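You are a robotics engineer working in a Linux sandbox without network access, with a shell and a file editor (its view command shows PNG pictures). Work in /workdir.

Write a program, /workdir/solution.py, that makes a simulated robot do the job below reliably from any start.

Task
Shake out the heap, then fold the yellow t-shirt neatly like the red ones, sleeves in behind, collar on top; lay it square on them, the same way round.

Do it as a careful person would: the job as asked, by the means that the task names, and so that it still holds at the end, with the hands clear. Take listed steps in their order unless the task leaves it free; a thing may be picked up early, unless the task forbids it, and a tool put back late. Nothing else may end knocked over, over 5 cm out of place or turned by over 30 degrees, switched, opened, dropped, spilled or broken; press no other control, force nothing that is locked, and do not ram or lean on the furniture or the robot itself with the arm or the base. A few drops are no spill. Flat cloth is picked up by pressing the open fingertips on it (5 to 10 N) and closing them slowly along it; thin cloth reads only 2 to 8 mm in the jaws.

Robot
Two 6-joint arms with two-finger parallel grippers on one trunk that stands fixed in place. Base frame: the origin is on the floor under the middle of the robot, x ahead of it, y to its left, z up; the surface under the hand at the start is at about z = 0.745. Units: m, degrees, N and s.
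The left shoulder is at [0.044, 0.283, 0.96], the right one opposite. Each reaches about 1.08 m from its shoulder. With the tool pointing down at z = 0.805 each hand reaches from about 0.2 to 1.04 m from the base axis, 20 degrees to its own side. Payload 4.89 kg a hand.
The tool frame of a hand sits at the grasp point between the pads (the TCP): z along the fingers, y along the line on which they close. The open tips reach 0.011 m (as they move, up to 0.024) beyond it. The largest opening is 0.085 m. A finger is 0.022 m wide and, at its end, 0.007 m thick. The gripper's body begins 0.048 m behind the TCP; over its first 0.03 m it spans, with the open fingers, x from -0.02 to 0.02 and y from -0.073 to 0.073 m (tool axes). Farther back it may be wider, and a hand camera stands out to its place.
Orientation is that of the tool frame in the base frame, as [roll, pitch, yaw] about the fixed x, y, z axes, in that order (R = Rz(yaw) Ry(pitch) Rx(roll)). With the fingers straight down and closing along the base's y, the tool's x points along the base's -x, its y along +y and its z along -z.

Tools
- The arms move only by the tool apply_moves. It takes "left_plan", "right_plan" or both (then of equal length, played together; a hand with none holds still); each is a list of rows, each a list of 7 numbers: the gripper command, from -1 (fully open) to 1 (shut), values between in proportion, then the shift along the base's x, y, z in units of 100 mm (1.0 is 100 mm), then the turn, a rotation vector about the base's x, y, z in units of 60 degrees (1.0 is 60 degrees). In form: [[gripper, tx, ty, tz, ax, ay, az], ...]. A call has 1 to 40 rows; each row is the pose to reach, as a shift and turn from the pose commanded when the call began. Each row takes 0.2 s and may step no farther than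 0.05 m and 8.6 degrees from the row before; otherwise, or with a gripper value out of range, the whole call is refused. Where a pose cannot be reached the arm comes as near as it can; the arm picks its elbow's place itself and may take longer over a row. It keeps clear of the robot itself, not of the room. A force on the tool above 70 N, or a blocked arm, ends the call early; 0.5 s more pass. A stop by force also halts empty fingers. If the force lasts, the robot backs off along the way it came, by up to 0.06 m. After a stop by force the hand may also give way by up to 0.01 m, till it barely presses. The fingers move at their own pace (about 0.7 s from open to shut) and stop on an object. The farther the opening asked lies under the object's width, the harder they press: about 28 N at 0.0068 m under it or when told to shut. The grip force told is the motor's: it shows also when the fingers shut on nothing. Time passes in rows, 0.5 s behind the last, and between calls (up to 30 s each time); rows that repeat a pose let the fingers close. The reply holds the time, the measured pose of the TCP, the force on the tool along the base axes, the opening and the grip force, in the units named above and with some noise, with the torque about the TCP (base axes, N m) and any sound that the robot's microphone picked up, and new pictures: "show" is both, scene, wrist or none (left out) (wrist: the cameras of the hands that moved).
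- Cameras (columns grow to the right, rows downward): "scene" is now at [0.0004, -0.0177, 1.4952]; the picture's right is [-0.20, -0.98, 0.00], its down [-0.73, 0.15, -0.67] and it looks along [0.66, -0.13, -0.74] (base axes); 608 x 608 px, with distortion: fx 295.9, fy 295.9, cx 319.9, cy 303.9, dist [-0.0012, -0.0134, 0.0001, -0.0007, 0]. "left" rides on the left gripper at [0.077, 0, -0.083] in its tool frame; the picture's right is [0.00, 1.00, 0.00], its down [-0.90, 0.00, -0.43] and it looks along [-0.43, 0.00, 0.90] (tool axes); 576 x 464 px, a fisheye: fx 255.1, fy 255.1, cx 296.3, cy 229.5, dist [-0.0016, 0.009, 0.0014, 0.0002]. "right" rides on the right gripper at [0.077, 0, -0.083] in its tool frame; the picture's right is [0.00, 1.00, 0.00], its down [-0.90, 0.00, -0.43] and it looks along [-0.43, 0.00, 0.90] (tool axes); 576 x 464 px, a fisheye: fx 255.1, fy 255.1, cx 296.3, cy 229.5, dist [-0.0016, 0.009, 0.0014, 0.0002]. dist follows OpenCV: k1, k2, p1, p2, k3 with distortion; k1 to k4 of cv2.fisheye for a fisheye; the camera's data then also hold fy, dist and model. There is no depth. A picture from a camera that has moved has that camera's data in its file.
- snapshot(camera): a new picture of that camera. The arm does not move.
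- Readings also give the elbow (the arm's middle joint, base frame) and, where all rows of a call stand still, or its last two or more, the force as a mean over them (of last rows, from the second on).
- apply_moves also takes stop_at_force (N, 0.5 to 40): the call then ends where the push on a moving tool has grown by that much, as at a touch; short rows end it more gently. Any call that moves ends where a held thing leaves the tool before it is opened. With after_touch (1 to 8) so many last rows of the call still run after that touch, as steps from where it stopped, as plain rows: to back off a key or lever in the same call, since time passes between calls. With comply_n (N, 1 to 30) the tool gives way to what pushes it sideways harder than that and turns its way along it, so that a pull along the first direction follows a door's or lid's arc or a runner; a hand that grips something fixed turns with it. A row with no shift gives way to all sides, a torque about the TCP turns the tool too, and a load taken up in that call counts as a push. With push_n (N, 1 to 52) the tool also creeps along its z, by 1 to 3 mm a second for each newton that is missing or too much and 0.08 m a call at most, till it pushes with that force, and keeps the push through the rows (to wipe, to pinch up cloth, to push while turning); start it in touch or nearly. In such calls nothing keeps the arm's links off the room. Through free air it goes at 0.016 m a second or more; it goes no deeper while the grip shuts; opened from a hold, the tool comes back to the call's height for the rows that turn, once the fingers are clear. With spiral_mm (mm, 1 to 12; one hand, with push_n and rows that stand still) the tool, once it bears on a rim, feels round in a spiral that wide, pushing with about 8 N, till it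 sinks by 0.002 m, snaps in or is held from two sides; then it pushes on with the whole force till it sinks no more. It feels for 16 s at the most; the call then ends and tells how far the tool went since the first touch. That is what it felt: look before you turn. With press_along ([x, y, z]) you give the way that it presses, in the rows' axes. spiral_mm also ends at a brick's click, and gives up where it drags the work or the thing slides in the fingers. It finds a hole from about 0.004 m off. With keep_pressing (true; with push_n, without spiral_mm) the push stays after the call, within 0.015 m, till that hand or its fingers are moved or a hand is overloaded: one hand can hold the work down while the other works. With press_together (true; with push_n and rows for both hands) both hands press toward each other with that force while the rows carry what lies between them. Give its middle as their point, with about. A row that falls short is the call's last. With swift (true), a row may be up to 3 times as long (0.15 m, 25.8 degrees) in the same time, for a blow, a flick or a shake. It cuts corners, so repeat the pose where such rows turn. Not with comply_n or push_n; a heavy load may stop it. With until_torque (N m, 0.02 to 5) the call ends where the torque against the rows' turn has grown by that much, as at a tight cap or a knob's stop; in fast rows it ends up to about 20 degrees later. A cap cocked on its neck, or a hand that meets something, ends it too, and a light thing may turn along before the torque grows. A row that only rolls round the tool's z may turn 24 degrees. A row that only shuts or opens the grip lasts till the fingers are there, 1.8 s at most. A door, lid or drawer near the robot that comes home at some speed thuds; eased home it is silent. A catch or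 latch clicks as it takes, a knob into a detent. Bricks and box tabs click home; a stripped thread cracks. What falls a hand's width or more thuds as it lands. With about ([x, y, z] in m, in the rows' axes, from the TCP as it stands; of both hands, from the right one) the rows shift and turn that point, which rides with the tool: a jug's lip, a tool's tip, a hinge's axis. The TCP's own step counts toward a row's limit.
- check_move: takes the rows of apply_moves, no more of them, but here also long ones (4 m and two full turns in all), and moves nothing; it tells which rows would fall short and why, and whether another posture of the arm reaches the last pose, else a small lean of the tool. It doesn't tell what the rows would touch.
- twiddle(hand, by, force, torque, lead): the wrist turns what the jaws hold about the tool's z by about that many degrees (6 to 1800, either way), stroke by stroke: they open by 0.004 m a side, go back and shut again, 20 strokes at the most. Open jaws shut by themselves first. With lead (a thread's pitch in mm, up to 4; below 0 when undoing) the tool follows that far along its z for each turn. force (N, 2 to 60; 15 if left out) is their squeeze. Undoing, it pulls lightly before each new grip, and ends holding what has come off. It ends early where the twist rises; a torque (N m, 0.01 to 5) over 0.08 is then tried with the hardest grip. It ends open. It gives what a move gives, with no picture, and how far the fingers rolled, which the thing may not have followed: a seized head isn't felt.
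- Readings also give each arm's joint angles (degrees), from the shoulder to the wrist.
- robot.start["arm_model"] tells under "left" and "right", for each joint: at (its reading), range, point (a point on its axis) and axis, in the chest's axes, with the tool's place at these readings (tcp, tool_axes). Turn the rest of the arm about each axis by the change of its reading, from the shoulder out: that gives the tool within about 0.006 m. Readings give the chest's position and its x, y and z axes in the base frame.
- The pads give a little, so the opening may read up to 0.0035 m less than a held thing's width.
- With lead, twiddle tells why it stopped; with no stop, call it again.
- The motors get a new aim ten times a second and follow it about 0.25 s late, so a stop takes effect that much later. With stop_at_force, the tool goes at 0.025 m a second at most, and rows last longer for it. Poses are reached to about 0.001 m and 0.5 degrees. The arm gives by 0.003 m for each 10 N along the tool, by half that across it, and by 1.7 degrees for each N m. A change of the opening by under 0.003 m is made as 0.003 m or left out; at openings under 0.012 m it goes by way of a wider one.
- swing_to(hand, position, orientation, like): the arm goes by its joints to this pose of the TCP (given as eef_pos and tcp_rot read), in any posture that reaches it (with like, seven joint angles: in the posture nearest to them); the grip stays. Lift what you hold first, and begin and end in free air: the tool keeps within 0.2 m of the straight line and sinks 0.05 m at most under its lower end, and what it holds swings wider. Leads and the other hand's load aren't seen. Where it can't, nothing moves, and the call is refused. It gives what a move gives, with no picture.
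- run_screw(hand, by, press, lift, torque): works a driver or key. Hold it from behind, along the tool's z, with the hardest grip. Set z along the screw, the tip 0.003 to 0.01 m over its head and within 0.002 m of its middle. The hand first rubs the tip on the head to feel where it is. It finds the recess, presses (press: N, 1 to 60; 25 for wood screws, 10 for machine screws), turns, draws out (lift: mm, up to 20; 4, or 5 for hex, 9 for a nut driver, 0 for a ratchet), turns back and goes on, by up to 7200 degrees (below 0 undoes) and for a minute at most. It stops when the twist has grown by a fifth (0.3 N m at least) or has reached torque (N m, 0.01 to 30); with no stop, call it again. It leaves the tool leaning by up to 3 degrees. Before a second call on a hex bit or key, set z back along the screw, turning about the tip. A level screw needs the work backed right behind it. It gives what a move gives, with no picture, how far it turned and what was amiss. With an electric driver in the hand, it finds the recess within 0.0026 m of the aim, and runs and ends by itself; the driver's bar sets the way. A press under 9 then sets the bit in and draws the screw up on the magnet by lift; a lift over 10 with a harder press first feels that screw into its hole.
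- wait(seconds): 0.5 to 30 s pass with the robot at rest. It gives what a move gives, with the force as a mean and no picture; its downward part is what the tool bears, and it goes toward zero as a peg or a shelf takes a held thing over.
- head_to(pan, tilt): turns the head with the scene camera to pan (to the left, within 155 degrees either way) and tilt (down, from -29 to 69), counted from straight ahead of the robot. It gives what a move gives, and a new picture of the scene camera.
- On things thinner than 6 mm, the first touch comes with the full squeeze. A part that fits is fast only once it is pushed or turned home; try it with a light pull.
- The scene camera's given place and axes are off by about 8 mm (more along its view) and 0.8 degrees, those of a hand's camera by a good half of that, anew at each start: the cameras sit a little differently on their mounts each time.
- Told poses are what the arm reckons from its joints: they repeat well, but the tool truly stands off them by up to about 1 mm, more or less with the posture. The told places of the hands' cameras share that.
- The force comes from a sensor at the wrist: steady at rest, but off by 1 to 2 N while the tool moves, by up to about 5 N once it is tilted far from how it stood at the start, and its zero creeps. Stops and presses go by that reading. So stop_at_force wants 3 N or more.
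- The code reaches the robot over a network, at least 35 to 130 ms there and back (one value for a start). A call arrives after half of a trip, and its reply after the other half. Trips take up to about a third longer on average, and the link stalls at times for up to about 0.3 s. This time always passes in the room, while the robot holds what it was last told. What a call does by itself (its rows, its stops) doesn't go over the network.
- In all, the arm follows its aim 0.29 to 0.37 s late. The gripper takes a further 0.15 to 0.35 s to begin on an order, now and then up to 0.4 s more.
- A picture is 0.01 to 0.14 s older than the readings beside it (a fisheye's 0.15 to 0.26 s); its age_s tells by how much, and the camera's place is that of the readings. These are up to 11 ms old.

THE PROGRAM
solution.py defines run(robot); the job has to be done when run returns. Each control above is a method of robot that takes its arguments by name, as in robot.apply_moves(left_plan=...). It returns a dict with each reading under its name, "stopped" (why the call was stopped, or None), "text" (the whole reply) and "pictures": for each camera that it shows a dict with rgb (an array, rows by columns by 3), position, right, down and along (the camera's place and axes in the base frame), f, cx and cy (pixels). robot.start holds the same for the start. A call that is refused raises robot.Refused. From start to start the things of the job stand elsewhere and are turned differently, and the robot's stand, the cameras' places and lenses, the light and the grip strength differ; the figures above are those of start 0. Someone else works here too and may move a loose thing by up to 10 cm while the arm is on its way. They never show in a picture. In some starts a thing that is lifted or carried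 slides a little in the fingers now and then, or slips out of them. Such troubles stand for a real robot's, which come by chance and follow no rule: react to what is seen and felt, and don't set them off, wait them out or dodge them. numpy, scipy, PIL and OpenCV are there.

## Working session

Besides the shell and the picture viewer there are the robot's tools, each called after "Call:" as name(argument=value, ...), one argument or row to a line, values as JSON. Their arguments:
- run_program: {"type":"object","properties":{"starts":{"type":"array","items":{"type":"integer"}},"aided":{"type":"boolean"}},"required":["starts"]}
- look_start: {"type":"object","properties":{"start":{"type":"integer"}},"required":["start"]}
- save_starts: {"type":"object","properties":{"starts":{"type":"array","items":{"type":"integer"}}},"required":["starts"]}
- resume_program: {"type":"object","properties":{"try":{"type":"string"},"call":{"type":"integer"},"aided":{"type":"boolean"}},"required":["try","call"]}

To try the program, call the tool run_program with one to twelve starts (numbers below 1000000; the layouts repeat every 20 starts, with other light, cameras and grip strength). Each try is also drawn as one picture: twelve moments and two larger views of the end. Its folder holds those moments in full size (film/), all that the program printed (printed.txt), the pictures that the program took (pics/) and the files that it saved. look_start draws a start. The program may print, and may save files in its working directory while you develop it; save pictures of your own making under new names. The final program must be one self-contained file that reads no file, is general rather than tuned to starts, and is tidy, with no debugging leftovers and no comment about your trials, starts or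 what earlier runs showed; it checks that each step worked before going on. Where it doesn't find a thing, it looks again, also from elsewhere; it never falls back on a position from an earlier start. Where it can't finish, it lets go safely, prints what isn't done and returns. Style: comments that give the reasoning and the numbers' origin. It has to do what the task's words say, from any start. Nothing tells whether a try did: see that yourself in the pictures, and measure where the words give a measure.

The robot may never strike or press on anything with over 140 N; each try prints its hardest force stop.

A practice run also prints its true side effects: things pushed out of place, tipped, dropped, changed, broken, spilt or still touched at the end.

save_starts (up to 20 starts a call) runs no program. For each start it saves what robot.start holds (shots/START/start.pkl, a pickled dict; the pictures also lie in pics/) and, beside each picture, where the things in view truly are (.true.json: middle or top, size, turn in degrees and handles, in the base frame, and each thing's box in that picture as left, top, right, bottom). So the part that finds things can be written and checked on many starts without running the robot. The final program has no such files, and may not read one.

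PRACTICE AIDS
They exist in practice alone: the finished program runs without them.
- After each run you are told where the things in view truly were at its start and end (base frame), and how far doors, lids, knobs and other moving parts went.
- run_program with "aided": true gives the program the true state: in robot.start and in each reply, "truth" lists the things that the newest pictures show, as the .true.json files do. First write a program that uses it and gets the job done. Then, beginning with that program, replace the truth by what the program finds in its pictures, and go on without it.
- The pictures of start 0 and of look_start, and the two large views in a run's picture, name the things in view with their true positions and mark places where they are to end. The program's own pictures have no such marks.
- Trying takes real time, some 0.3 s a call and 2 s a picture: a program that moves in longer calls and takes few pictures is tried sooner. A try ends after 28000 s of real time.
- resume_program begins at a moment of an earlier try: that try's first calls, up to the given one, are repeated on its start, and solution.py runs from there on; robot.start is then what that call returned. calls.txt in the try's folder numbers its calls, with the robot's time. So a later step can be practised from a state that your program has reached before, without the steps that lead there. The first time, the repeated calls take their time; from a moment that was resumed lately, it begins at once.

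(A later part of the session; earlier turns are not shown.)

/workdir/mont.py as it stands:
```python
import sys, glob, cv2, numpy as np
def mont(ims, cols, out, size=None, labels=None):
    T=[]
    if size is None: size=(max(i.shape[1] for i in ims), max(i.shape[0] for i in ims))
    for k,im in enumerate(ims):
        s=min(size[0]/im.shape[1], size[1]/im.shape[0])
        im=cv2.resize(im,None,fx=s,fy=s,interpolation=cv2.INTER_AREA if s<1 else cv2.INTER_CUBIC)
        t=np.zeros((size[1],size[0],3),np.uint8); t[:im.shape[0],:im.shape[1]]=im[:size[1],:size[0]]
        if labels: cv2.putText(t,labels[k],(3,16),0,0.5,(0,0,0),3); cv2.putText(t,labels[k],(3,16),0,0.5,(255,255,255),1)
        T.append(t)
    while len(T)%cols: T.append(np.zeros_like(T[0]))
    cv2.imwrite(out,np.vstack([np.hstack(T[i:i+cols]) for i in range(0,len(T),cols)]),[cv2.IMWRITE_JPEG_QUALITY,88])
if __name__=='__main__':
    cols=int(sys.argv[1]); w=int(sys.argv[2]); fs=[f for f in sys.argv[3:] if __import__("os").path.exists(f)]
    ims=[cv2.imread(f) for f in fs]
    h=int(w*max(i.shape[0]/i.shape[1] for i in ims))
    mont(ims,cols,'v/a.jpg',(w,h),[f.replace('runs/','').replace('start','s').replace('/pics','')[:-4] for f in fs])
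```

```bash
cd /workdir; cat -n src/f_job.py | sed -n 290,545p; cat src/x_dbg.py src/y_var.py build.sh show.sh dry.py last.py
```

```text
   290	                return view
   291	            grasps, strain = hands.choose(either_hand(spots), then) if len(spots) == 2 else (None, np.inf)
   292	            if strain > TOO_STRAINED:
   293	                grasps = hands.choose([{h: spots[0]} for h in HANDS], then)[0]
   294	                hands.go([{h: self.parked(h) for h in HANDS if h not in grasps}])
   295	            hands.pinch(grasps)
   296	            hands.go(then(grasps), step=0.03)
   297	            hands.lay_down({h: at(-0.04 * out, -0.002) for h in grasps}, 0.02)
   298	        raise Spoilt("a side does not stay folded")
   299	
   300	    def side_steps(self, k, grasps):
   301	        """Half a circle about the fold line, flattened by a fifth so that the cloth stays slack."""
   302	        steps = [{} for _ in range(6)]
   303	        for h, g in grasps.items():
   304	            x, y = self.sheet.xy(g.p)
   305	            line = self.ease + (FOLD_AT_SLEEVE if y > LENGTH / 2 else FOLD_AT_HEM)
   306	            radius = k * x - g.opening / 2 - line
   307	            for step, t in zip(steps, np.arange(1, 7) / 6):
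   308	                p = self.sheet.at(k * (line + radius * np.cos(np.pi * t) + 0.006 * t), y)
   309	                step[h] = Goal(at(p, TOP + 0.002 + 0.012 * t + 0.8 * radius * np.sin(np.pi * t)), g.across)
   310	        return steps
   311	
   312	    def look_at_strip(self):
   313	        view = self.look_at_shirt()
   314	        strip = fit_sheet(view, self.sheet, LENGTH - 0.07)
   315	        x, y = strip.xy(view.outline(view.shirt)).T
   316	        widths = np.array([np.ptp(x[abs(y - height) < 0.01]) for height in np.linspace(0.025, strip.size[1] - 0.06, 8)])
   317	        note("strip", strip.o, strip.up, strip.size, widths, abs(x).max())  #dbg
   318	        if abs(widths - self.pile.size[0]).max() > 0.028 or abs(strip.size[1] - LENGTH) > 0.03:
   319	            raise Spoilt("the sides are not folded in straight")
   320	        self.sheet = strip
   321	        return view
   322	
   323	    def fold_in_half(self):
   324	        hands = self.hands
   325	        view = self.look_at_strip()
   326	        room = min(self.table.uv(self.sheet.at(x, SHOULDER_AT))[0] for x in (-0.09, 0.09))
   327	        if room < 0.01:                            # the outer fingers need the table under them
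   328	            self.tug(0.03 - room)
   329	            view = self.look_at_strip()
   330	        strip, opening = self.sheet, self.opening(0.04)
   331	        shoulders = corner_grasps(strip, view.outline(view.shirt), 1, opening, opening / 2, TOP + 0.001)
   332	        grasps = hands.choose(either_hand(shoulders), lambda grasps: self.half_steps(grasps, 0.1)[3:])[0]
   333	        hands.pinch(grasps)
   334	        pull = min((0, 0.05, 0.1, 0.15), key=lambda pull: sum(hands.weigh(self.half_steps(grasps, pull))[1:]) + 2 * pull)
   335	        note("  pull", pull)  #dbg
   336	        steps = self.half_steps(grasps, pull)
   337	        self.place = strip.at(0, pull + LENGTH / 4)
   338	        hands.go(steps[:6], step=0.035, show="wrist")
   339	        for h in HANDS:                            # the hem is now in view: aim at where it lies
   340	            end = steps[-1][h].p[:2].copy()
   341	            shift = Grasp(end, strip.up, 0, [(-strip.up, opening + SHORT_OF_HEM)]).aim(hands.reply["pictures"][h]) - end
   342	            for step in steps[6:]:
   343	                step[h].p[:2] += shift
   344	        hands.go(steps[6:], step=0.03)
   345	        hands.lay_down({h: at(-0.04 * strip.up, 0) for h in HANDS}, 0.022)
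   346	
   347	    def tug(self, far):
   348	        """Draws the folded strip back by the middle of its hem."""
   349	        back = -self.sheet.up
   350	        grasps = self.hands.choose([{"right": Grasp(self.sheet.at(0, 0.015), back, 0.036, [(back, 0.015)])}])[0]
   351	        self.hands.pinch(grasps)
   352	        self.hands.go([{"right": self.hands.moved("right", at(t * far * back, z))} for t, z in ((0.2, 0.012), (1, 0.007))], step=0.02)
   353	        self.hands.lay_down({"right": at(0.03 * back, 0)}, 0.025)
   354	        self.sheet.o = self.sheet.o + far * back
   355	        self.place = self.place + far * back
   356	
   357	    def half_steps(self, grasps, pull):
   358	        """The shoulders go up, over, and down on the hem. Where that lies too far for the arms,
   359	        they first go higher, which draws the whole strip nearer by `pull`."""
   360	        steps = [{} for _ in range(8)]
   361	        for h, g in grasps.items():
   362	            x, y = self.sheet.xy(g.p)
   363	            start, end = y - g.opening / 2 + pull, g.opening + SHORT_OF_HEM + pull
   364	            radius = (start - end) / 2
   365	            for step, a in zip(steps, np.radians([20, 45, 70, 90, 110, 135, 160, 180])):
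   366	                along = end + radius * (1 + np.cos(a))
   367	                over = max(0, along - y - 0.3 * pull)
   368	                height = 0.004 + 0.016 * a / np.pi + 0.7 * radius * np.sin(a) + 1.2 * over
   369	                step[h] = Goal(at(self.sheet.at(x, along - over), TOP + height), g.across)
   370	        return steps
   371	
   372	    # ---- stacking
   373	
   374	    def check_packet(self, view, slack):
   375	        """The folded shirt, if it is like the red ones; `slack` allows for its lying askew or draped."""
   376	        packet = find_folded(view, view.shirt)
   377	        if packet is None:
   378	            raise Spoilt("the shirt is no packet with the print on top")
   379	        note("packet", packet.o, np.degrees(angle(self.pile.up, packet.up)), packet.size, "out", packet.sticks_out, "fill", packet.fill, "print", packet.print_at)  #dbg
   380	        if (abs(packet.size - self.pile.size).max() > 0.025 + slack or packet.sticks_out > 0.015 + slack
   381	                or packet.fill < 0.925 - 2 * slack or abs(packet.print_at - self.pile.print_at).max() > 0.03 + slack):
   382	            raise Spoilt("the shirt is not folded neatly")
   383	        return packet
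   384	
   385	    def carry(self):
   386	        hands = self.hands
   387	        view = self.look_at_shirt(TOP + 0.012)
   388	        if dist(self.place, self.pile.o) < 0.25:
   389	            return
   390	        packet = self.check_packet(view, 0.003)
   391	        self.pile, cam = self.look_at_pile(self.pile.o)
   392	        close = View(cam, self.pile.o, 0.14, 0.002, PILE_TOP - 0.006, self.pile.up)
   393	        self.pile_shape = close.garment(close.red)
   394	        opening = self.opening(0.04)
   395	        corners = dict(zip(HANDS, corner_grasps(packet, view.outline(view.shirt), -1, opening, opening / 2 - 0.003, TOP + 0.002)))
   396	        landing = self.landing(packet, corners)
   397	        note("  landing", self.pile.xy(landing.o))  #dbg
   398	        grasps = hands.choose([corners], lambda grasps: self.carry_steps(packet, landing, grasps))[0]
   399	        hands.pinch(grasps)
   400	        steps = self.carry_steps(packet, landing, grasps)
   401	        hands.go(steps[:4], step=0.035)
   402	        dbg_snap(self, "hang")  #dbg
   403	        self.place = landing.o
   404	        hands.go(steps[4:], step=0.025)
   405	        hands.lay_down({h: at(-0.03 * landing.up, 0.012) for h in HANDS}, 0.025)
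   406	
   407	    def carry_steps(self, packet, landing, grasps):
   408	        """The packet is peeled up by its fold, hangs, touches down with its collar at the landing's
   409	        far edge and is laid toward the near one."""
   410	        opening = grasps["right"].opening
   411	        hang = packet.size[1] - opening + 0.008
   412	
   413	        def held(axes, y, z):
   414	            return {h: Goal(at(axes.at(packet.xy(g.p)[0], y), z), axes.up * np.sign(g.across @ packet.up), None, g.lean)
   415	                    for h, g in grasps.items()}
   416	
   417	        start, high = (opening - packet.size[1]) / 2, PILE_TOP + hang
   418	        far, near = self.pile.size[1] / 2 + 0.01, -self.pile.size[1] / 2 + opening - 0.012
   419	        low = max(self.surface(landing.at(x, 0)) for x in (-0.09, 0.09)) - PILE_TOP
   420	        return [held(packet, start + 0.02, TOP + 0.07), held(packet, start + 0.1, TOP + hang - 0.03), held(packet, start + 0.15, high + 0.02),
   421	                held(landing, far, high + 0.02), held(landing, far - 0.005, high + low - 0.005), held(landing, far - 0.06, high + low - 0.06),
   422	                held(landing, near + 0.04, PILE_TOP + low + 0.065), held(landing, near, PILE_TOP + low + 0.014)]
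   423	
   424	    def landing(self, packet, corners):
   425	        """The place nearest to the pile, and turned like it, where both hands can lay the packet.
   426	
   427	        It lies to the pile's left or before it, within the 14 degrees that a tow can steer; a place
   428	        in between takes two tows, and so counts as farther.
   429	        """
   430	        ways = sorted((far * {0: 1, 45: 1.5}.get(turn, 1.05), turn, far) for far in np.arange(0, 0.4, 0.015) for turn in (0, 14, -14, 45, 76))
   431	        ways = [w for w in ways if w[2] >= ASIDE and (not ASIDE or w[1] == 0)]  #dbg
   432	        for _, turn, far in ways:
   433	            place = Frame(self.pile.o + far * turned(self.pile.left, np.radians(turn)), self.pile.up, self.pile.size)
   434	            if far > 0 and self.table.uv(place.corners())[:, 0].min() < -0.015:
   435	                continue
   436	            for signs in itertools.product((1, -1), repeat=2):
   437	                grasps = {h: g.facing(sign) for (h, g), sign in zip(corners.items(), signs)}
   438	                if self.hands.weigh(self.carry_steps(packet, place, grasps)[3::2])[1] < 0.7:
   439	                    return place
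   440	        raise Setback("both hands cannot come near the pile")
   441	
   442	    def square_up(self):
   443	        """Tows the packet till its edges lie on the pile's."""
   444	        for tows in range(5):
   445	            view = self.look(self.pile.o, PILE_TOP + 0.015)
   446	            self.pile.o, self.pile.up = track_pile(view.cam, PILE_TOP - 0.006, self.pile, self.pile_shape)
   447	            dbg_view("stack", view, None, lines=[self.pile.corners()]); dbg_truth(self.hands, "stack"); note("tracked", self.pile.o, self.pile.up)  #dbg
   448	            if view.area(view.shirt) > 0.03 and dist(view.xy[view.shirt].mean(0), self.pile.o) > 0.2:
   449	                view = View(view.cam, view.xy[view.shirt].mean(0), 0.25, 0.002, TOP + 0.015)
   450	            packet = self.check_packet(view, 0.03)
   451	            self.place = packet.o
   452	            off = abs(self.pile.xy(packet.corners()) - self.pile.xy(self.pile.corners())).max()
   453	            note("  off", off, self.pile.xy(packet.o))  #dbg
   454	            # The task allows 0.025 m. A tow is worth it only for a shift that it can mend.
   455	            if off < 0.018 or abs(self.pile.xy(packet.o)).max() < 0.012 or tows == 4:
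   456	                break
   457	            self.tow(packet)
   458	        self.check_packet(view, 0.003)
   459	        if off > 0.027:
   460	            raise Spoilt("the shirt does not lie square on the pile")
   461	
   462	    def tow(self, packet):
   463	        """Draws the packet along one of its axes by the middle of the edge that leads."""
   464	        hands, pile = self.hands, self.pile
   465	        opening = self.opening(0.05)
   466	        inset = opening / 2 - 0.006
   467	        way = packet.xy(pile.o)
   468	        axis = np.argmax(abs(way))
   469	        far, out = abs(way[axis]), (packet.left, packet.up)[axis] * np.sign(way[axis])
   470	        turn, arm = angle(packet.up, pile.up), packet.size[axis] / 2 - inset
   471	        drift = np.clip((pile.o - packet.o) @ side(out), -0.25 * far, 0.25 * far)
   472	        # The packet turns as the line of pull misses its middle; 0.0088 m2 is its radius of gyration, squared.
   473	        aside = np.clip((drift * arm - 0.0088 * turn) / far, -0.03, 0.03)
   474	        hitch = packet.o + arm * out + aside * side(out)
   475	        # Leaned inward, the outer finger reaches lower and gets under all the layers.
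   476	        z = self.surface(hitch + out * opening / 2) - 0.001
   477	        grasp = hands.choose([{"right": Grasp(hitch, out, opening, [(out, inset)], z=z, lean=-12 * out)}])[0]["right"]
   478	        hands.pinch({"right": grasp})
   479	        reach = max(packet.size[axis], pile.size[axis]) / 2 - inset - 0.004
   480	        end = packet.o + far * out + drift * side(out) + turned(reach * out + aside * side(out), turn)
   481	        end += out * ((pile.o - end) @ turned(out, turn) + reach)
   482	        # The higher the hitch, the less the packet drags on the red shirt under it.
   483	        lift = np.clip(0.02 + 0.35 * far, 0.025, 0.07)
   484	        lift += TOW_LIFT  #dbg
   485	        note("  tow", way, np.degrees(turn), drift, aside, lift, end - grasp.p)  #dbg
   486	
   487	        def towed(t, height):
   488	            return {"right": Goal(at(grasp.p + t * (end - grasp.p), PILE_TOP + height), turned(grasp.across, t * turn), None, grasp.lean)}
   489	
   490	        steps = [towed(0, 0.015), towed(0.2, lift), towed(0.75, lift), towed(1, 0.018)]
   491	        if TOW_PUSH: steps[3:] = [towed(1 + TOW_PUSH / far, 0.025), towed(1, 0.015)]  #dbg
   492	        hands.go(steps, step=0.015)
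   493	        hands.lay_down({"right": at(0.035 * turned(out, turn), 0.008)}, 0.03)
   494	
   495	    # ---- the whole
   496	
   497	    def put_down(self):
   498	        """Lowers what the hands still hold: in place if it is low, else on the free end of the table."""
   499	        hands, held = self.hands, sorted(self.hands.holding)
   500	        middle = np.mean([hands.now(h).p for h in held], 0)
   501	        stations = [at(middle, min(middle[2], self.surface(middle[:2]) + 0.04))]
   502	        if middle[2] > TOP + 0.2:
   503	            for h in set(HANDS) - set(held):
   504	                hands.go(hands.rising([h], TOP + 0.15) + [{h: self.parked(h)}])
   505	            self.place = self.site(0.25)
   506	            stations = [at(self.site(0.33), max(middle[2], TOP + 0.35)), at(self.site(0.15), TOP + 0.06)]
   507	        hands.go([{h: hands.moved(h, p - middle) for h in held} for p in stations])
   508	
   509	    def let_go(self):
   510	        hands = self.hands
   511	        moves = [self.put_down] * bool(hands.holding) + [
   512	            lambda: hands.release(HANDS, 0.04),
   513	            lambda: hands.shift({h: max(0, PILE_TOP + 0.12 - hands.now(h).p[2]) * Z for h in HANDS})]
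   514	        for move in moves:
   515	            try:
   516	                move()
   517	            except Setback as setback:
   518	                print("While letting go:", setback)
   519	
   520	    def work(self):
   521	        steps = [self.survey, self.shake_out, self.lay_flat, self.fold_right_side, self.fold_left_side,
   522	                 self.fold_in_half, self.carry, self.square_up]
   523	        done = 0
   524	        for _ in range(MOST_SETBACKS):
   525	            try:
   526	                for step in steps[done:]:
   527	                    self.step = step.__name__; note("STEP", self.step, self.hands.reply["clock"])  #dbg
   528	                    step()
   529	                    done, self.repeats = done + 1, 0
   530	                print("The yellow shirt lies folded on the pile.")
   531	                return
   532	            except (Setback, ValueError) as setback:       # numpy's error where an outline lacks a part
   533	                print(f"Setback in {steps[done].__name__}: {setback}")
   534	                note("SETBACK", self.step, repr(setback))  #dbg
   535	                self.let_go()
   536	                self.repeats += 1
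   537	                if isinstance(setback, Spoilt) or self.repeats > 2:
   538	                    done, self.repeats = min(done, 1), 0
   539	            if self.hands.reply["clock"] > MOST_SECONDS:
   540	                break
   541	        print("Not done:", ", ".join(step.__name__ for step in steps[done:]))
   542	
   543	
   544	def run(robot):
   545	    Job(robot).work()
import os, re, time
T0 = time.time()
START = int(re.findall(r"start(\d+)", os.getcwd())[-1]) if "start" in os.getcwd() else -1
LOG = open("log.txt", "w") if START >= 0 else None
NPIC = [0]
MAX_CLOCK = 1e9
class Enough(Exception): pass
def note(*a):
    print(*[np.round(x, 3).tolist() if isinstance(x, (np.ndarray, float)) else x for x in a], file=LOG, flush=True)
def dbg_move(s, rows, short):
    L = s.reply; s.calls = getattr(s, "calls", 0) + 1
    note("   mv%d t=%.1f r=%.0f" % (s.calls, L["clock"], time.time() - T0), len(next(iter(rows.values()))), *[(h[0], L[h + "_eef_pos"], np.round(s.now(h).lean).astype(int).tolist(), L[h + "_wrist_force"], L[h + "_gripper_width"]) for h in rows], L["stopped"] or "", "SHORT" if short else "", *["RED %s" % t["centre"][:2] for t in L.get("truth") or [] if "red" in t["name"] and t["centre"][2] > 0.77])
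    if short and not L["stopped"]: note(L["text"])
    if L["clock"] > MAX_CLOCK and not s.holding and not getattr(s, "over", 0):
        s.over = 1; raise Enough()
def dbg_terms(s, keys):
    out = {}
    for n, key in enumerate(keys):
        b = {}
        for h, g in key.items():
            b[h] = posture(h, g.p, tool(g.across, g.lean), s.table)[1]
            for k, v in posture.terms.items():
                if v[0] > out.get(h[0] + k, (0.3,))[0]: out[h[0] + k] = (round(float(v[0]), 1), n)
        if len(b) == 2:
            c = crowding(*b.values())[0, 0]
            if c > out.get("crowd", (0.3,))[0]: out["crowd"] = (round(float(c), 1), n)
    return out
def dbg_strain(s, part, leans, standing):
    P = [posture(h, g.p, tool(g.across, leans[h]), s.table) for h, g in part.items()]
    balls = [p[1] for p in P] + list(standing)
    return float(sum(p[0][0] for p in P) + crowding(*balls)[0, 0])
def dbg_choice(s, r):
    note("  choice", float(r[0]), float(r[2]), list(r[1]), dbg_terms(s, next(iter(r[1].values())).keys))
def dbg_view(name, w, mask=None, pts=(), lines=()):
    im = w.rgb[..., ::-1].copy()
    if mask is not None: cv2.drawContours(im, cv2.findContours(mask.astype(np.uint8), cv2.RETR_LIST, 1)[0], -1, (255, 0, 255), 1)
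    for p in pts: cv2.circle(im, tuple(w.pixel(p).round().astype(int).tolist()), 3, (0, 0, 255), 1)
    for l in lines: cv2.polylines(im, [w.pixel(np.array(l)).round().astype(np.int32)], True, (255, 0, 0), 1)
    NPIC[0] += 1
    if LOG: cv2.imwrite("d%02d_%s.png" % (NPIC[0], name), im)
def dbg_truth(s, tag):
    for t in s.reply.get("truth") or []:
        if "yellow" in t["name"]: note("TRUTH", tag, "open", t["lies_open"], "top", t["top_z"], t["own_corners"], t["neck"], "box", t["corners"])
def dbg_end(job):
    try:
        P = job.pile; h = job.hands
        h.go([{"right": Goal(at(P.o + 0.0 * job.table.u, 0.99), -job.table.v, OPEN, give=15)}], show="wrist")
        dbg_view("final", View(h.reply["pictures"]["right"], P.o, 0.22, 0.001, PILE_TOP + 0.015, job.table.u)); dbg_truth(h, "final")
    except Exception as e:
        note("dbg_end", e)
def dbg_snap(job, name, camera="scene"):
    NPIC[0] += 1
    cv2.imwrite("d%02d_%s.png" % (NPIC[0], name), job.robot.snapshot(camera=camera)["pictures"][camera]["rgb"][..., ::-1])
def run(robot):
    job = Job(robot)
    try:
        job.work()
        dbg_end(job)
    except Enough:
        print("cut short")
MOST_SETBACKS = 3
MAX_CLOCK = 380
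VARS = {26: dict(ASIDE=0.12), 27: dict(ASIDE=0.12, TOW_PUSH=0.02), 31: dict(ASIDE=0.12, TOW_PUSH=0.012)}
globals().update(VARS.get(START, {}))
cd /workdir
cat src/a_base.py src/b_see.py src/c_kin.py src/d_move.py src/e_pinch.py src/f_job.py > /tmp/all.py
grep -v '#dbg$' /tmp/all.py > final.py
cat /tmp/all.py src/x_dbg.py src/y_var.py > lib.py
python3 -c "import lib, final" && if [ "$1" = final ]; then cp final.py solution.py; elif [ "$1" = dev ]; then cp lib.py solution.py; fi
# usage: show.sh RUN "regex" starts...
r=$1; p=$2; shift; shift
for s in "$@"; do echo "== $s"; grep -E "$p" runs/${r}_start$s/log.txt | cut -c1-${W:-150}; done
from lib import *
import lib, pickle, sys
Ls=pickle.load(open('layouts.pkl','rb')); Ls[16]=Ls[18]
class R: pass
def rect(x0,x1,y0,y1):
    xs=np.arange(x0,x1,0.002); ys=np.arange(y0,y1,0.002)
    return np.vstack([np.c_[xs,0*xs+y0],np.c_[xs,0*xs+y1],np.c_[0*ys+x0,ys],np.c_[0*ys+x1,ys]])
LOGS=[]
W=lambda F,q:F.at(q[:,:1],q[:,1:])
lib.note=lambda *a: LOGS.append(a)
def job(l):
    r=R(); r.start=pickle.load(open(f'shots/{l}/start.pkl','rb')); s=Job(r); s.table=s.hands.table=Table(Ls[l]['o'],Ls[l]['a'])
    s.pile=Frame(*Ls[l]['pile'],np.array([.21,.232])); return s
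def rep(tag): a=LOGS[-1]; return '%s %.1f %s'%(tag,a[2],a[4]) if a[2]>0.6 else ''
def one(l):
    s=job(l); T=s.table; H=s.hands; t0=time.time(); out=[l,T.o.round(2),round(np.degrees(T.yaw)),T.uv(s.site(0))[1].round(2)]
    cams=[s.robot.start['pictures'][n] for n in ('scene','right','left')]
    try: out+=['spot',dist(s.spot('red',cams)[0],s.pile.o).__round__(2)]
    except Exception as e: out+=['NO RED']
    for ac in (T.u,-T.u,-T.v):
        k,w,c=H.weigh([{'left':s.parked('left'),'right':Goal(at(s.pile.o-0.03*side(ac),TOP+.375),ac,OPEN,give=15)}])
        if w>0.5 or np.linalg.norm(k[0]['right'].lean)>9: out+=['look',ac.round(1),round(w,1),k[0]['right'].lean.round(),dbg_terms(H,k)]
    co={"left":Grasp(s.site(0.39,-.16),T.v,.035),"right":Grasp(s.site(0.39,.16),T.v,.035)}
    for hem_u in np.arange(.49,.39,-.015):
        g,st=H.choose([co],lambda g:s.lay_steps(g,-T.u,hem_u))
        if H.weigh(s.lay_steps(g,-T.u,hem_u)[-1:])[1]<0.8: break
    out+=['hem',round(hem_u,3),rep('lay')]
    F=s.sheet=Frame(s.site(hem_u+0.012),-T.u)
    for k in (1,-1):
        spots=[Grasp(F.at(k*(x-.0145),y),k*F.left,.035) for x,y in ((.215,SLEEVE_AT),(.175,.02))]
        g,st=H.choose(either_hand(spots),lambda g:s.side_steps(k,g)); out+=[rep('side%d'%k)]
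        if st>1.5:
            for sp in spots: H.choose([{h:sp} for h in HANDS],lambda g:s.side_steps(k,g)); out+=[LOGS[-1][3],rep('one')]
    if hem_u<0.465:
        F=s.sheet=Frame(s.site(0.495),-T.u); H.choose([{'right':Grasp(F.at(0,.015),F.up,.036)}]); out+=[rep('tug')]
    g,st=H.choose(either_hand(corner_grasps(F,W(F,rect(-.107,.107,0,.465)),1,.04,.02,TOP)),lambda g:s.half_steps(g,0.1)[3:]); out+=[rep('half')]
    pull=min((0,.05,.1,.15),key=lambda p:sum(H.weigh(s.half_steps(g,p))[1:])+2*p); k,w,c=H.weigh(s.half_steps(g,pull)); out+=['pull',pull,round(w,1),dbg_terms(H,k) if w>.6 else '']
    K=Frame(F.at(0,pull+.12),T.u,np.array([.212,.24]))
    co=dict(zip(HANDS,corner_grasps(K,W(K,rect(-.107,.107,-.12,.12)),-1,.04,.017,TOP)))
    S=s.landing(K,co); H.choose([co],lambda g:s.carry_steps(K,S,g)); out+=['land',s.pile.xy(S.o).round(3),rep('carry'),'t',round(time.time()-t0,1)]
    return ' '.join(str(o) for o in out if not (isinstance(o,str) and not o))
if __name__=='__main__':
    from multiprocessing import Pool
    for r in Pool(2).imap(one,list(map(int,sys.argv[1:]))): print(r)
import sys,glob,cv2
from mont import mont
def pics(run,names,crop,pick=-1):
    ims=[];L=[]
    for d in sorted(glob.glob(f'runs/{run}_start*')):
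        fs=sorted(f for n in names.split(',') for f in glob.glob(f'{d}/d*_{n}.png'))
        if not fs: continue
        f=fs[pick]; im=cv2.imread(f); n=im.shape[0]; c=int(n*(1-crop)/2); ims.append(im[c:n-c,c:n-c]); L.append(f.split('start')[1][:-4])
    return ims,L
if __name__=='__main__':
    ims,L=pics(sys.argv[1],sys.argv[2],float(sys.argv[3]) if len(sys.argv)>3 else 0.6,int(sys.argv[4]) if len(sys.argv)>4 else -1)
    mont(ims,4,'v/a.jpg',(380,380),L)
```

```bash
cd /workdir; ls runs/017_start26 runs/017_start27 runs/017_start35; python3 mont.py 4 380 runs/017_start26/d*_stack.png runs/017_start27/d*_stack.png runs/017_start35/d*_stack.png; sh show.sh 017 "tow|off|packet|SETB|landing|tracked" 26 27 35 22 37 31 23
```

```text
runs/017_start26:
calls.txt
d01_pile.png
d02_pile.png
d03_shake_out.png
d04_aim.png
d05_left.png
d06_aim.png
d07_left.png
d08_shake_out.png
d09_lay_flat.png
d10_aim.png
d11_aim.png
d12_lay_flat.png
d13_fold_right_side.png
d14_aim.png
d15_aim.png
d16_fold_right_side.png
d17_fold_left_side.png
d18_aim.png
d19_aim.png
d20_fold_left_side.png
d21_fold_in_half.png
d22_aim.png
d23_aim.png
d24_aim.png
d25_aim.png
d26_carry.png
d27_pile.png
d28_aim.png
d29_aim.png
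d30_hang.png
d31_stack.png
d32_aim.png
d33_stack.png
d34_shake_out.png
d35_aim.png
d36_left.png
d37_shake_out.png
d38_aim.png
d39_left.png
d40_aim.png
d41_left.png
d42_aim.png
d43_shake_out.png
d44_aim.png
d45_left.png
d46_aim.png
d47_left.png
d48_aim.png
film
film.png
log.txt
pics
printed.txt
solution.py

runs/017_start27:
calls.txt
d01_pile.png
d02_pile.png
d03_shake_out.png
d04_aim.png
d05_left.png
d06_aim.png
d07_left.png
d08_shake_out.png
d09_lay_flat.png
d10_aim.png
d11_aim.png
d12_lay_flat.png
d13_fold_right_side.png
d14_aim.png
d15_aim.png
d16_fold_right_side.png
d17_fold_left_side.png
d18_aim.png
d19_aim.png
d20_fold_left_side.png
d21_fold_in_half.png
d22_aim.png
d23_aim.png
d24_aim.png
d25_aim.png
d26_carry.png
d27_pile.png
d28_aim.png
d29_aim.png
d30_hang.png
d31_stack.png
d32_aim.png
d33_stack.png
d34_aim.png
d35_stack.png
d36_aim.png
d37_stack.png
d38_aim.png
d39_stack.png
d40_shake_out.png
d41_aim.png
d42_left.png
d43_aim.png
d44_left.png
d45_aim.png
d46_shake_out.png
d47_aim.png
d48_shake_out.png
d49_aim.png
film
film.png
log.txt
pics
printed.txt
solution.py

runs/017_start35:
calls.txt
d01_pile.png
d02_pile.png
d03_shake_out.png
d04_aim.png
d05_left.png
d06_aim.png
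d07_left.png
d08_shake_out.png
d09_lay_flat.png
d10_aim.png
d11_aim.png
d12_lay_flat.png
d13_fold_right_side.png
d14_aim.png
d15_aim.png
d16_fold_right_side.png
d17_fold_left_side.png
d18_aim.png
d19_aim.png
d20_fold_left_side.png
d21_fold_in_half.png
d22_aim.png
d23_aim.png
d24_aim.png
d25_aim.png
d26_carry.png
d27_pile.png
d28_aim.png
d29_aim.png
d30_hang.png
d31_stack.png
d32_aim.png
d33_stack.png
d34_aim.png
d35_stack.png
d36_aim.png
d37_final.png
film
film.png
log.txt
pics
printed.txt
solution.py
== 26
packet [0.768, -0.049] -13.583 [0.207, 0.236] out 0.003 fill 0.997 print [0.01, -0.06]
  landing [0.12, 0.0]
tracked [0.667, -0.471] [0.984, 0.177]
packet [0.657, -0.366] -4.648 [0.201, 0.24] out 0.007 fill 0.907 print [0.002, -0.069]
  off 0.12 [0.105, 0.01]
  tow [-0.105, -0.001] 4.648 -0.001 -0.008 0.057 [0.016, -0.11]
tracked [0.665, -0.472] [0.984, 0.177]
packet [0.664, -0.477] 7.138 [0.231, 0.235] out 0.01 fill 0.942 print [0.011, -0.068]
  off 0.029 [-0.006, -0.002]
packet [0.664, -0.477] 7.138 [0.231, 0.235] out 0.01 fill 0.942 print [0.011, -0.068]
SETBACK square_up Spoilt('the shirt does not lie square on the pile')
SETBACK shake_out Setback("the shirt's free end is not in view")
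== 27
packet [0.726, 0.022] -27.64 [0.206, 0.234] out 0.006 fill 0.992 print [0.005, -0.054]
  landing [0.12, -0.0]
tracked [0.611, -0.39] [0.886, 0.463]
packet [0.556, -0.293] 0.924 [0.187, 0.232] out 0.006 fill 0.926 print [-0.001, -0.064]
  off 0.125 [0.111, -0.004]
  tow [-0.111, 0.002] -0.924 0.002 0.003 0.059 [0.058, -0.104]
tracked [0.611, -0.39] [0.886, 0.463]
packet [0.618, -0.402] 0.661 [0.225, 0.23] out 0.006 fill 0.964 print [-0.006, -0.062]
  off 0.022 [-0.014, 0.0]
  tow [0.014, -0.0] -0.661 0.0 0.009 0.025 [-0.007, 0.015]
tracked [0.611, -0.39] [0.886, 0.463]
packet [0.601, -0.373] -2.208 [0.213, 0.233] out 0.006 fill 0.969 print [0.003, -0.063]
  off 0.025 [0.019, -0.001]
  tow [-0.019, 0.002] 2.208 0.002 -0.009 0.027 [0.013, -0.016]
tracked [0.611, -0.39] [0.886, 0.463]
packet [0.618, -0.402] 2.196 [0.229, 0.231] out 0.006 fill 0.948 print [-0.011, -0.063]
  off 0.028 [-0.014, 0.001]
  tow [0.014, -0.0] -2.196 0.0 0.025 0.025 [-0.011, 0.025]
tracked [0.612, -0.392] [0.886, 0.463]
packet [0.594, -0.362] -2.928 [0.2, 0.232] out 0.004 fill 0.951 print [0.012, -0.065]
  off 0.046 [0.035, -0.002]
packet [0.594, -0.362] -2.928 [0.2, 0.232] out 0.004 fill 0.951 print [0.012, -0.065]
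SETBACK square_up Spoilt('the shirt does not lie square on the pile')
SETBACK shake_out Setback('stopped in row 1 (right hand): the force on the tool passed its limit at 70 N (the readings are from after the stop); the c
== 35
packet [0.829, -0.141] 17.666 [0.217, 0.233] out 0.005 fill 0.991 print [0.013, -0.058]
  landing [0.218, -0.054]
tracked [0.686, -0.616] [0.964, -0.267]
packet [0.696, -0.394] 0.845 [0.22, 0.239] out 0.009 fill 0.981 print [0.021, -0.073]
  off 0.223 [0.217, -0.05]
SETBACK square_up Setback('a pinch caught no cloth')
tracked [0.686, -0.618] [0.964, -0.267]
packet [0.695, -0.395] 1.576 [0.22, 0.24] out 0.008 fill 0.981 print [0.022, -0.073]
  off 0.225 [0.217, -0.051]
SETBACK square_up Setback('a pinch caught no cloth')
tracked [0.684, -0.616] [0.956, -0.292]
packet [0.695, -0.395] 2.993 [0.22, 0.24] out 0.008 fill 0.974 print [0.021, -0.074]
  off 0.224 [0.214, -0.055]
SETBACK square_up Setback('a pinch caught no cloth')
== 22
packet [0.773, -0.137] 31.356 [0.206, 0.236] out 0.003 fill 0.988 print [0.012, -0.058]
  landing [0.029, -0.116]
tracked [0.663, -0.53] [0.897, -0.443]
packet [0.576, -0.459] 0.394 [0.211, 0.205] out 0.01 fill 0.903 print [0.003, -0.061]
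  off 0.123 [0.024, -0.109]
  tow [-0.025, 0.109] -0.394 -0.025 -0.019 0.058 [0.112, -0.083]
tracked [0.664, -0.528] [0.897, -0.443]
packet [0.671, -0.531] 4.991 [0.21, 0.218] out 0.012 fill 0.966 print [0.015, -0.049]
  off 0.025 [0.0, 0.008]
packet [0.671, -0.531] 4.991 [0.21, 0.218] out 0.012 fill 0.966 print [0.015, -0.049]
== 37
packet [0.787, -0.209] 12.281 [0.202, 0.233] out 0.008 fill 0.987 print [0.023, -0.053]
  landing [0.131, -0.033]
tracked [0.636, -0.629] [0.999, -0.052]
packet [0.608, -0.506] 3.185 [0.179, 0.222] out 0.004 fill 0.976 print [0.021, -0.059]
  off 0.142 [0.121, -0.034]
  tow [-0.123, 0.027] -3.185 0.027 0.02 0.063 [0.023, -0.131]
tracked [0.632, -0.627] [0.999, -0.052]
packet [0.633, -0.626] 5.025 [0.228, 0.233] out 0.004 fill 0.932 print [0.024, -0.064]
  off 0.021 [0.001, 0.001]
packet [0.633, -0.626] 5.025 [0.228, 0.233] out 0.004 fill 0.932 print [0.024, -0.064]
== 31
packet [0.771, -0.059] -5.658 [0.22, 0.229] out 0.002 fill 0.966 print [0.003, -0.044]
  landing [0.12, -0.0]
tracked [0.586, -0.471] [0.993, 0.121]
packet [0.574, -0.364] 3.35 [0.193, 0.23] out 0.006 fill 0.947 print [0.007, -0.061]
  off 0.123 [0.108, 0.001]
  tow [-0.107, -0.007] -3.35 -0.007 -0.0 0.058 [0.008, -0.114]
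tracked [0.586, -0.471] [0.993, 0.121]
packet [0.584, -0.475] -0.817 [0.236, 0.23] out 0.003 fill 0.962 print [-0.001, -0.061]
  off 0.019 [-0.004, -0.002]
packet [0.584, -0.475] -0.817 [0.236, 0.23] out 0.003 fill 0.962 print [-0.001, -0.061]
== 23
packet [0.777, -0.153] -20.794 [0.207, 0.236] out 0.009 fill 0.979 print [0.016, -0.051]
  landing [0.03, 0.0]
tracked [0.625, -0.584] [0.895, 0.447]
packet [0.616, -0.564] 3.295 [0.213, 0.227] out 0.007 fill 0.957 print [0.031, -0.055]
  off 0.029 [0.021, 0.0]
  tow [-0.021, -0.001] -3.295 -0.001 0.018 0.027 [0.002, -0.015]
tracked [0.625, -0.584] [0.895, 0.447]
packet [0.624, -0.581] -1.529 [0.222, 0.231] out 0.005 fill 0.937 print [0.029, -0.057]
  off 0.012 [0.003, 0.0]
packet [0.624, -0.581] -1.529 [0.222, 0.231] out 0.005 fill 0.937 print [0.029, -0.057]
```

View /workdir/v/a.jpg

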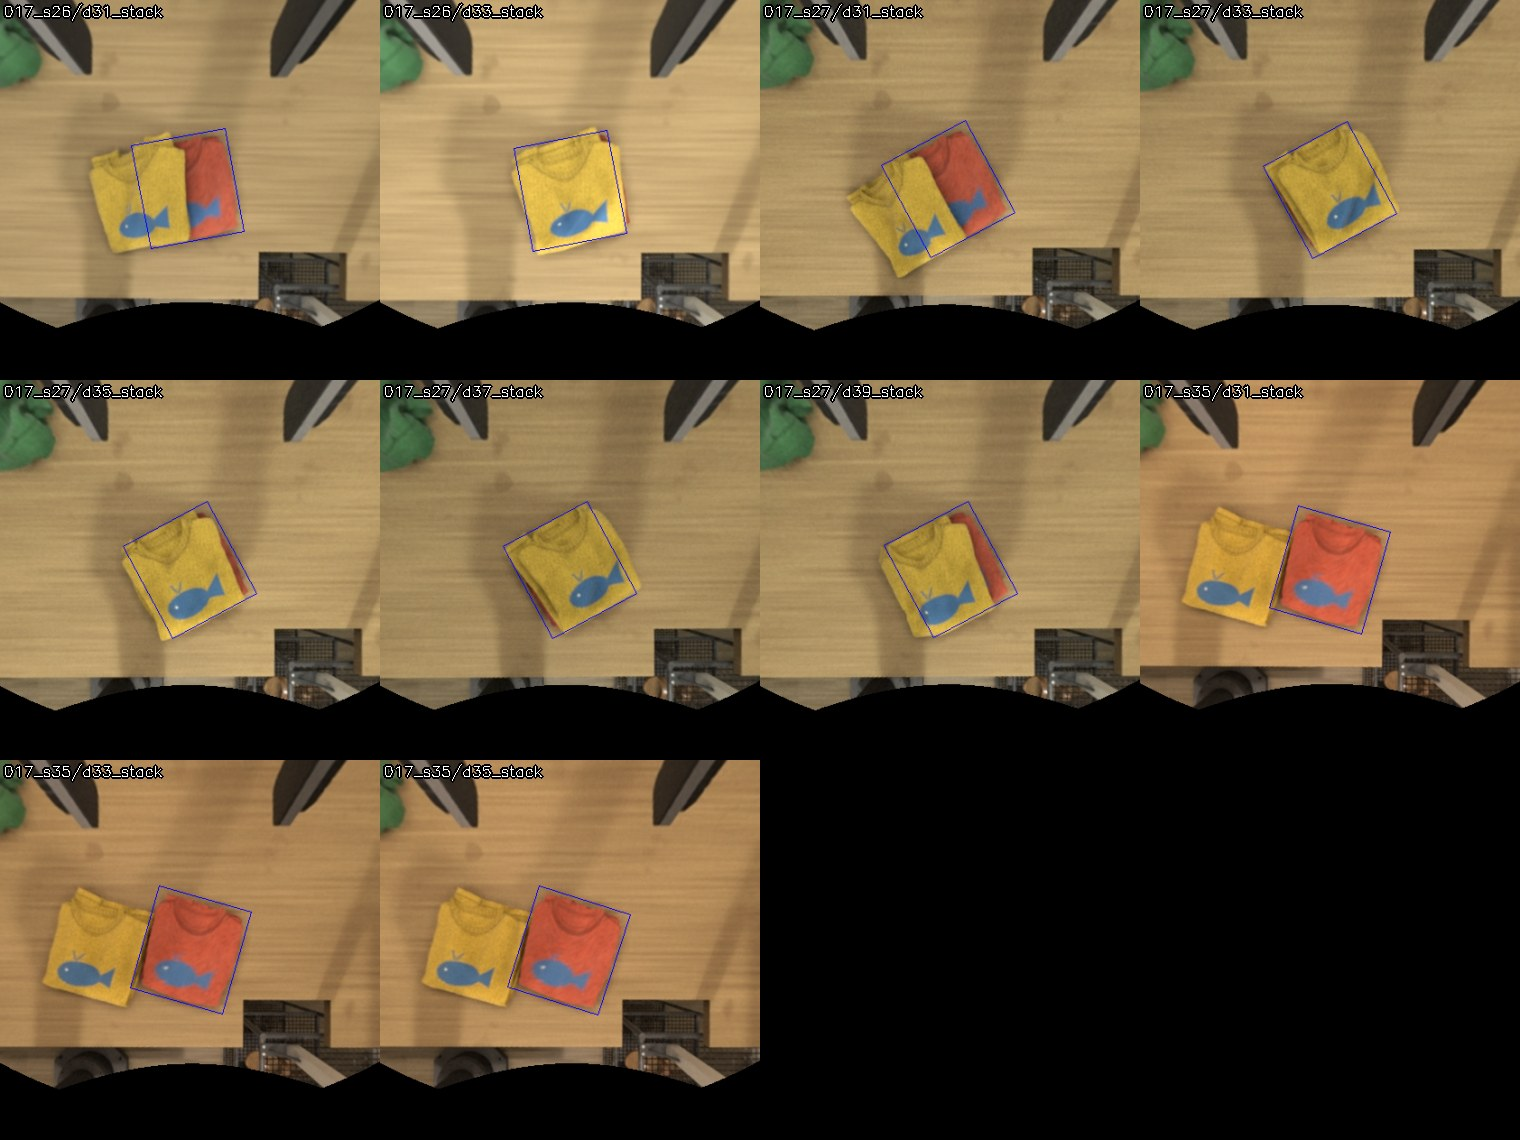

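```bash
cd /workdir; python3 mont.py 3 500 runs/017_start{22,23,37,31,28,30}/d*_final.png; sh show.sh 017 "TRUTH final" 22 23 37 31 28 30; W=400 sh show.sh 017 "TRUTH final" 37 28
```

```text
== 22
TRUTH final open 0.26 top 0.822 [[0.793, -0.517, 0.788], [0.758, -0.59, 0.801], [0.653, -0.619, 0.803], [0.663, -0.458, 0.803]] [0.771, -0.567, 0.808]
== 23
TRUTH final open 0.27 top 0.824 [[0.695, -0.519, 0.811], [0.754, -0.577, 0.796], [0.676, -0.566, 0.808], [0.531, -0.532, 0.796]] [0.704, -0.504, 0.802
== 37
TRUTH final open 0.28 top 0.822 [[0.752, -0.59, 0.803], [0.71, -0.674, 0.807], [0.672, -0.704, 0.798], [0.641, -0.587, 0.794]] [0.728, -0.599, 0.8] bo
== 31
TRUTH final open 0.29 top 0.827 [[0.692, -0.407, 0.798], [0.707, -0.543, 0.801], [0.598, -0.56, 0.8], [0.578, -0.427, 0.792]] [0.684, -0.466, 0.793] b
== 28
TRUTH final open 0.3 top 0.82 [[0.566, -0.439, 0.798], [0.583, -0.55, 0.797], [0.457, -0.565, 0.801], [0.406, -0.491, 0.791]] [0.543, -0.487, 0.792] b
== 30
TRUTH final open 0.28 top 0.821 [[0.525, -0.233, 0.804], [0.513, -0.335, 0.793], [0.423, -0.298, 0.796], [0.488, -0.149, 0.797]] [0.533, -0.246, 0.801
== 37
TRUTH final open 0.28 top 0.822 [[0.752, -0.59, 0.803], [0.71, -0.674, 0.807], [0.672, -0.704, 0.798], [0.641, -0.587, 0.794]] [0.728, -0.599, 0.8] box [[0.52, -0.714, 0.797], [0.723, -0.737, 0.805], [0.749, -0.516, 0.785], [0.53, -0.517, 0.805]]
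== 28
TRUTH final open 0.3 top 0.82 [[0.566, -0.439, 0.798], [0.583, -0.55, 0.797], [0.457, -0.565, 0.801], [0.406, -0.491, 0.791]] [0.543, -0.487, 0.792] box [[0.319, -0.434, 0.805], [0.355, -0.631, 0.808], [0.592, -0.597, 0.779], [0.553, -0.382, 0.78]]
```

View /workdir/v/a.jpg

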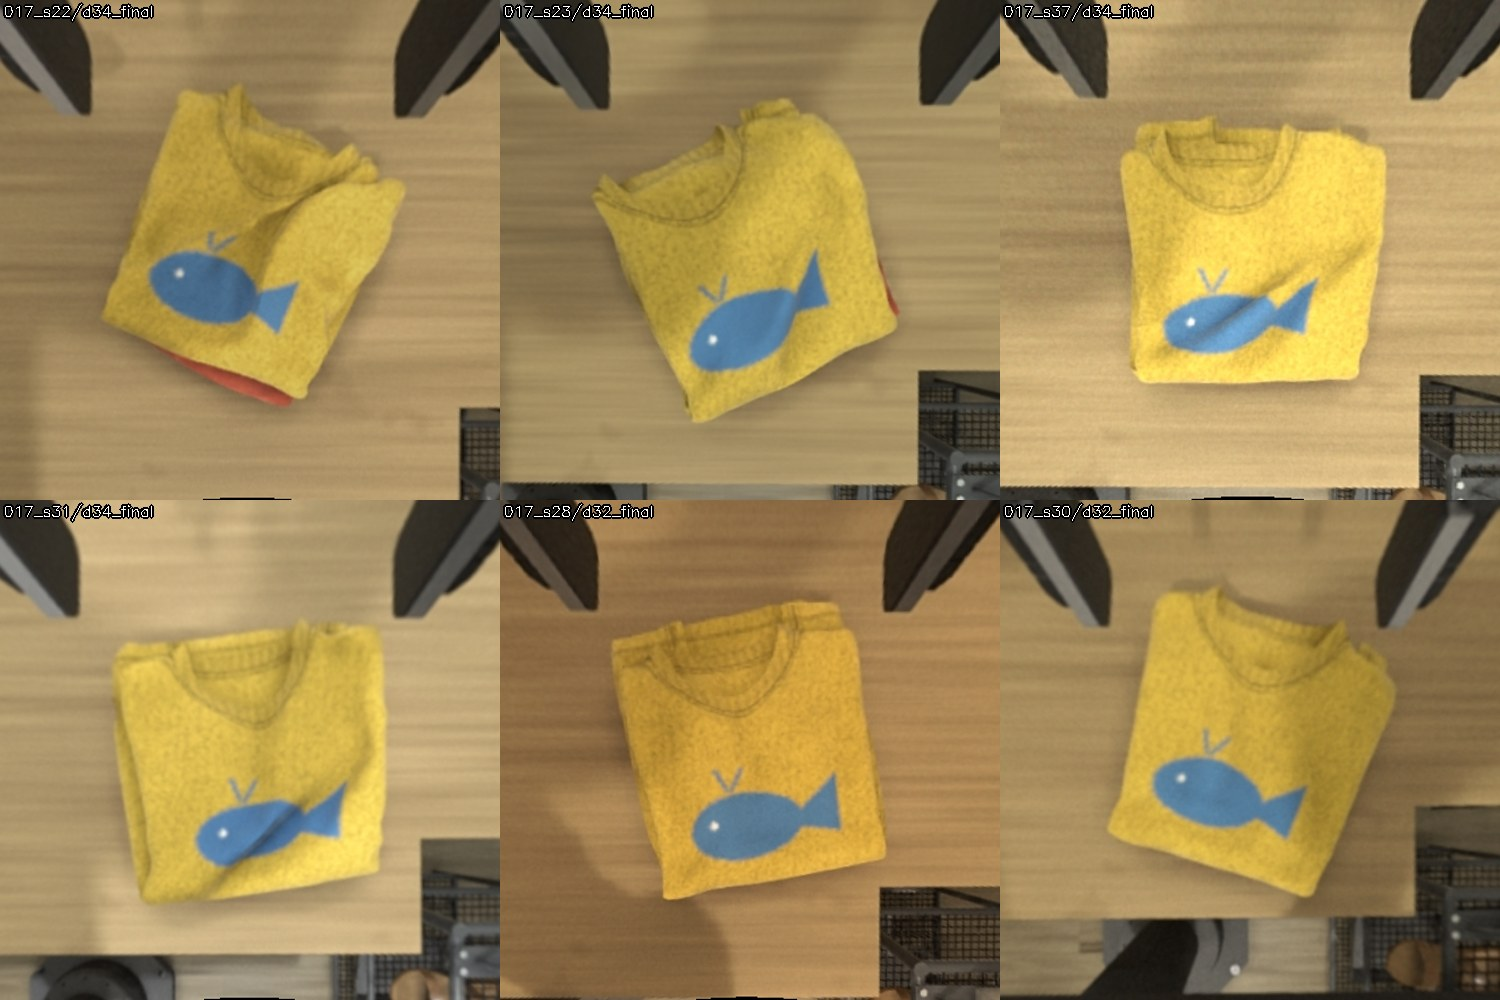

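```bash
cd /workdir; python3 - <<'E'
import glob,cv2
from mont import mont
ims=[];L=[]
for s in (22,23,37,31,28,30,26,27,35):
    for n,pick in (('lay_flat',-1),('fold_right_side',-1),('fold_in_half',-1),('carry',-1)):
        f=sorted(glob.glob(f'runs/017_start{s}/d*_{n}.png'))[pick]; im=cv2.imread(f); c=60 if n!='carry' else 110
        ims.append(im[c:-c,c:-c]); L.append(f'{s} {n}')
mont(ims,8,'v/a.jpg',(250,250),L)
E
sh show.sh 017 "flat|refit|strip|side " 22 23 37 31 28 30 26 27 35 | grep -v STEP | grep -v TRUTH
```

```text
== 22
flat [0.897, -0.125] [-0.997, -0.079] [0.352, 0.49] 0.173
  side 1 0.38 0.201
  side 1 0.025 0.174
  side 1 0.38 0.111
  side 1 0.022 0.109
refit [0.9, -0.132] [-0.997, -0.074] [0.284, 0.491] -0.005
  side -1 0.38 0.222
  side -1 0.018 0.17
  side -1 0.38 0.104
  side -1 0.019 0.109
strip [0.9, -0.128] [-0.997, -0.08] [0.205, 0.49] [0.204, 0.208, 0.211, 0.21, 0.207, 0.203, 0.204, 0.202] 0.107
== 23
flat [0.901, -0.138] [-0.999, -0.048] [0.354, 0.494] 0.176
  side 1 0.38 0.219
  side 1 0.022 0.178
  side 1 0.38 0.113
  side 1 0.021 0.13
refit [0.901, -0.154] [-1.0, -0.009] [0.291, 0.493] -0.012
  side -1 0.38 0.207
  side -1 0.021 0.177
  side -1 0.38 0.083
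  side -1 0.017 0.103
strip [0.905, -0.147] [-0.998, -0.069] [0.203, 0.497] [0.206, 0.209, 0.211, 0.207, 0.203, 0.201, 0.199, 0.196] 0.108
== 37
flat [0.896, -0.184] [-0.994, -0.107] [0.352, 0.492] 0.174
  side 1 0.38 0.21
  side 1 0.028 0.173
  side 1 0.38 0.123
  side 1 0.023 0.111
refit [0.899, -0.191] [-0.994, -0.109] [0.289, 0.493] -0.012
  side -1 0.38 0.217
  side -1 0.018 0.169
  side -1 0.38 0.095
  side -1 0.022 0.107
strip [0.897, -0.19] [-0.991, -0.131] [0.201, 0.492] [0.2, 0.206, 0.203, 0.205, 0.203, 0.202, 0.202, 0.197] 0.106
== 31
flat [0.894, -0.052] [-0.999, -0.047] [0.354, 0.492] 0.174
  side 1 0.38 0.208
  side 1 0.024 0.172
  side 1 0.38 0.106
  side 1 0.031 0.088
refit [0.901, -0.059] [-0.996, -0.084] [0.275, 0.494] 0.011
  side -1 0.38 0.239
  side -1 0.017 0.167
  side -1 0.38 0.119
  side -1 0.016 0.111
strip [0.901, -0.05] [-0.999, -0.051] [0.208, 0.489] [0.193, 0.21, 0.221, 0.22, 0.213, 0.204, 0.2, 0.193] 0.112
== 28
flat [0.696, -0.045] [-0.998, -0.058] [0.346, 0.484] 0.166
  side 1 0.38 0.19
  side 1 0.023 0.166
  side 1 0.38 0.094
  side 1 0.026 0.109
refit [0.699, -0.055] [-0.999, -0.037] [0.277, 0.486] 0.001
  side -1 0.38 0.207
  side -1 0.018 0.169
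  side -1 0.38 0.109
  side -1 0.009 0.112
strip [0.704, -0.049] [-1.0, -0.029] [0.203, 0.486] [0.207, 0.211, 0.214, 0.21, 0.203, 0.199, 0.194, 0.195] 0.108
== 30
flat [0.73, 0.185] [-1.0, 0.019] [0.349, 0.484] 0.17
  side 1 0.38 0.207
  side 1 0.023 0.175
  side 1 0.38 0.111
  side 1 0.015 0.119
refit [0.734, 0.17] [-0.998, 0.056] [0.282, 0.483] -0.006
  side -1 0.38 0.21
  side -1 0.02 0.175
  side -1 0.38 0.102
  side -1 0.016 0.108
strip [0.74, 0.179] [-0.999, 0.033] [0.202, 0.485] [0.2, 0.204, 0.205, 0.204, 0.203, 0.2, 0.203, 0.204] 0.104
== 26
flat [0.899, -0.045] [-1.0, 0.006] [0.354, 0.494] 0.177
  side 1 0.38 0.222
  side 1 0.022 0.177
  side 1 0.38 0.108
  side 1 0.016 0.123
refit [0.903, -0.059] [-0.999, 0.045] [0.287, 0.492] -0.005
  side -1 0.38 0.208
  side -1 0.018 0.173
  side -1 0.38 0.104
  side -1 0.016 0.107
strip [0.906, -0.054] [-0.999, 0.039] [0.206, 0.494] [0.204, 0.21, 0.212, 0.21, 0.206, 0.202, 0.203, 0.202] 0.106
== 27
flat [0.855, 0.02] [-1.0, -0.012] [0.354, 0.495] 0.177
  side 1 0.38 0.22
  side 1 0.025 0.181
  side 1 0.38 0.104
  side 1 0.02 0.114
refit [0.86, 0.004] [-1.0, 0.019] [0.28, 0.495] 0.004
  side -1 0.38 0.212
  side -1 0.017 0.174
  side -1 0.38 0.114
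  side -1 0.018 0.116
strip [0.861, 0.02] [-1.0, 0.009] [0.205, 0.497] [0.2, 0.204, 0.21, 0.208, 0.208, 0.206, 0.204, 0.206] 0.107
== 35
flat [0.946, -0.134] [-0.998, -0.068] [0.35, 0.489] 0.174
  side 1 0.38 0.21
  side 1 0.022 0.178
  side 1 0.38 0.115
  side 1 0.019 0.114
refit [0.948, -0.144] [-0.998, -0.067] [0.281, 0.489] 0.0
  side -1 0.38 0.219
  side -1 0.017 0.17
  side -1 0.38 0.111
  side -1 0.012 0.115
strip [0.952, -0.131] [-0.997, -0.08] [0.21, 0.49] [0.21, 0.209, 0.216, 0.218, 0.213, 0.208, 0.207, 0.205] 0.11
```

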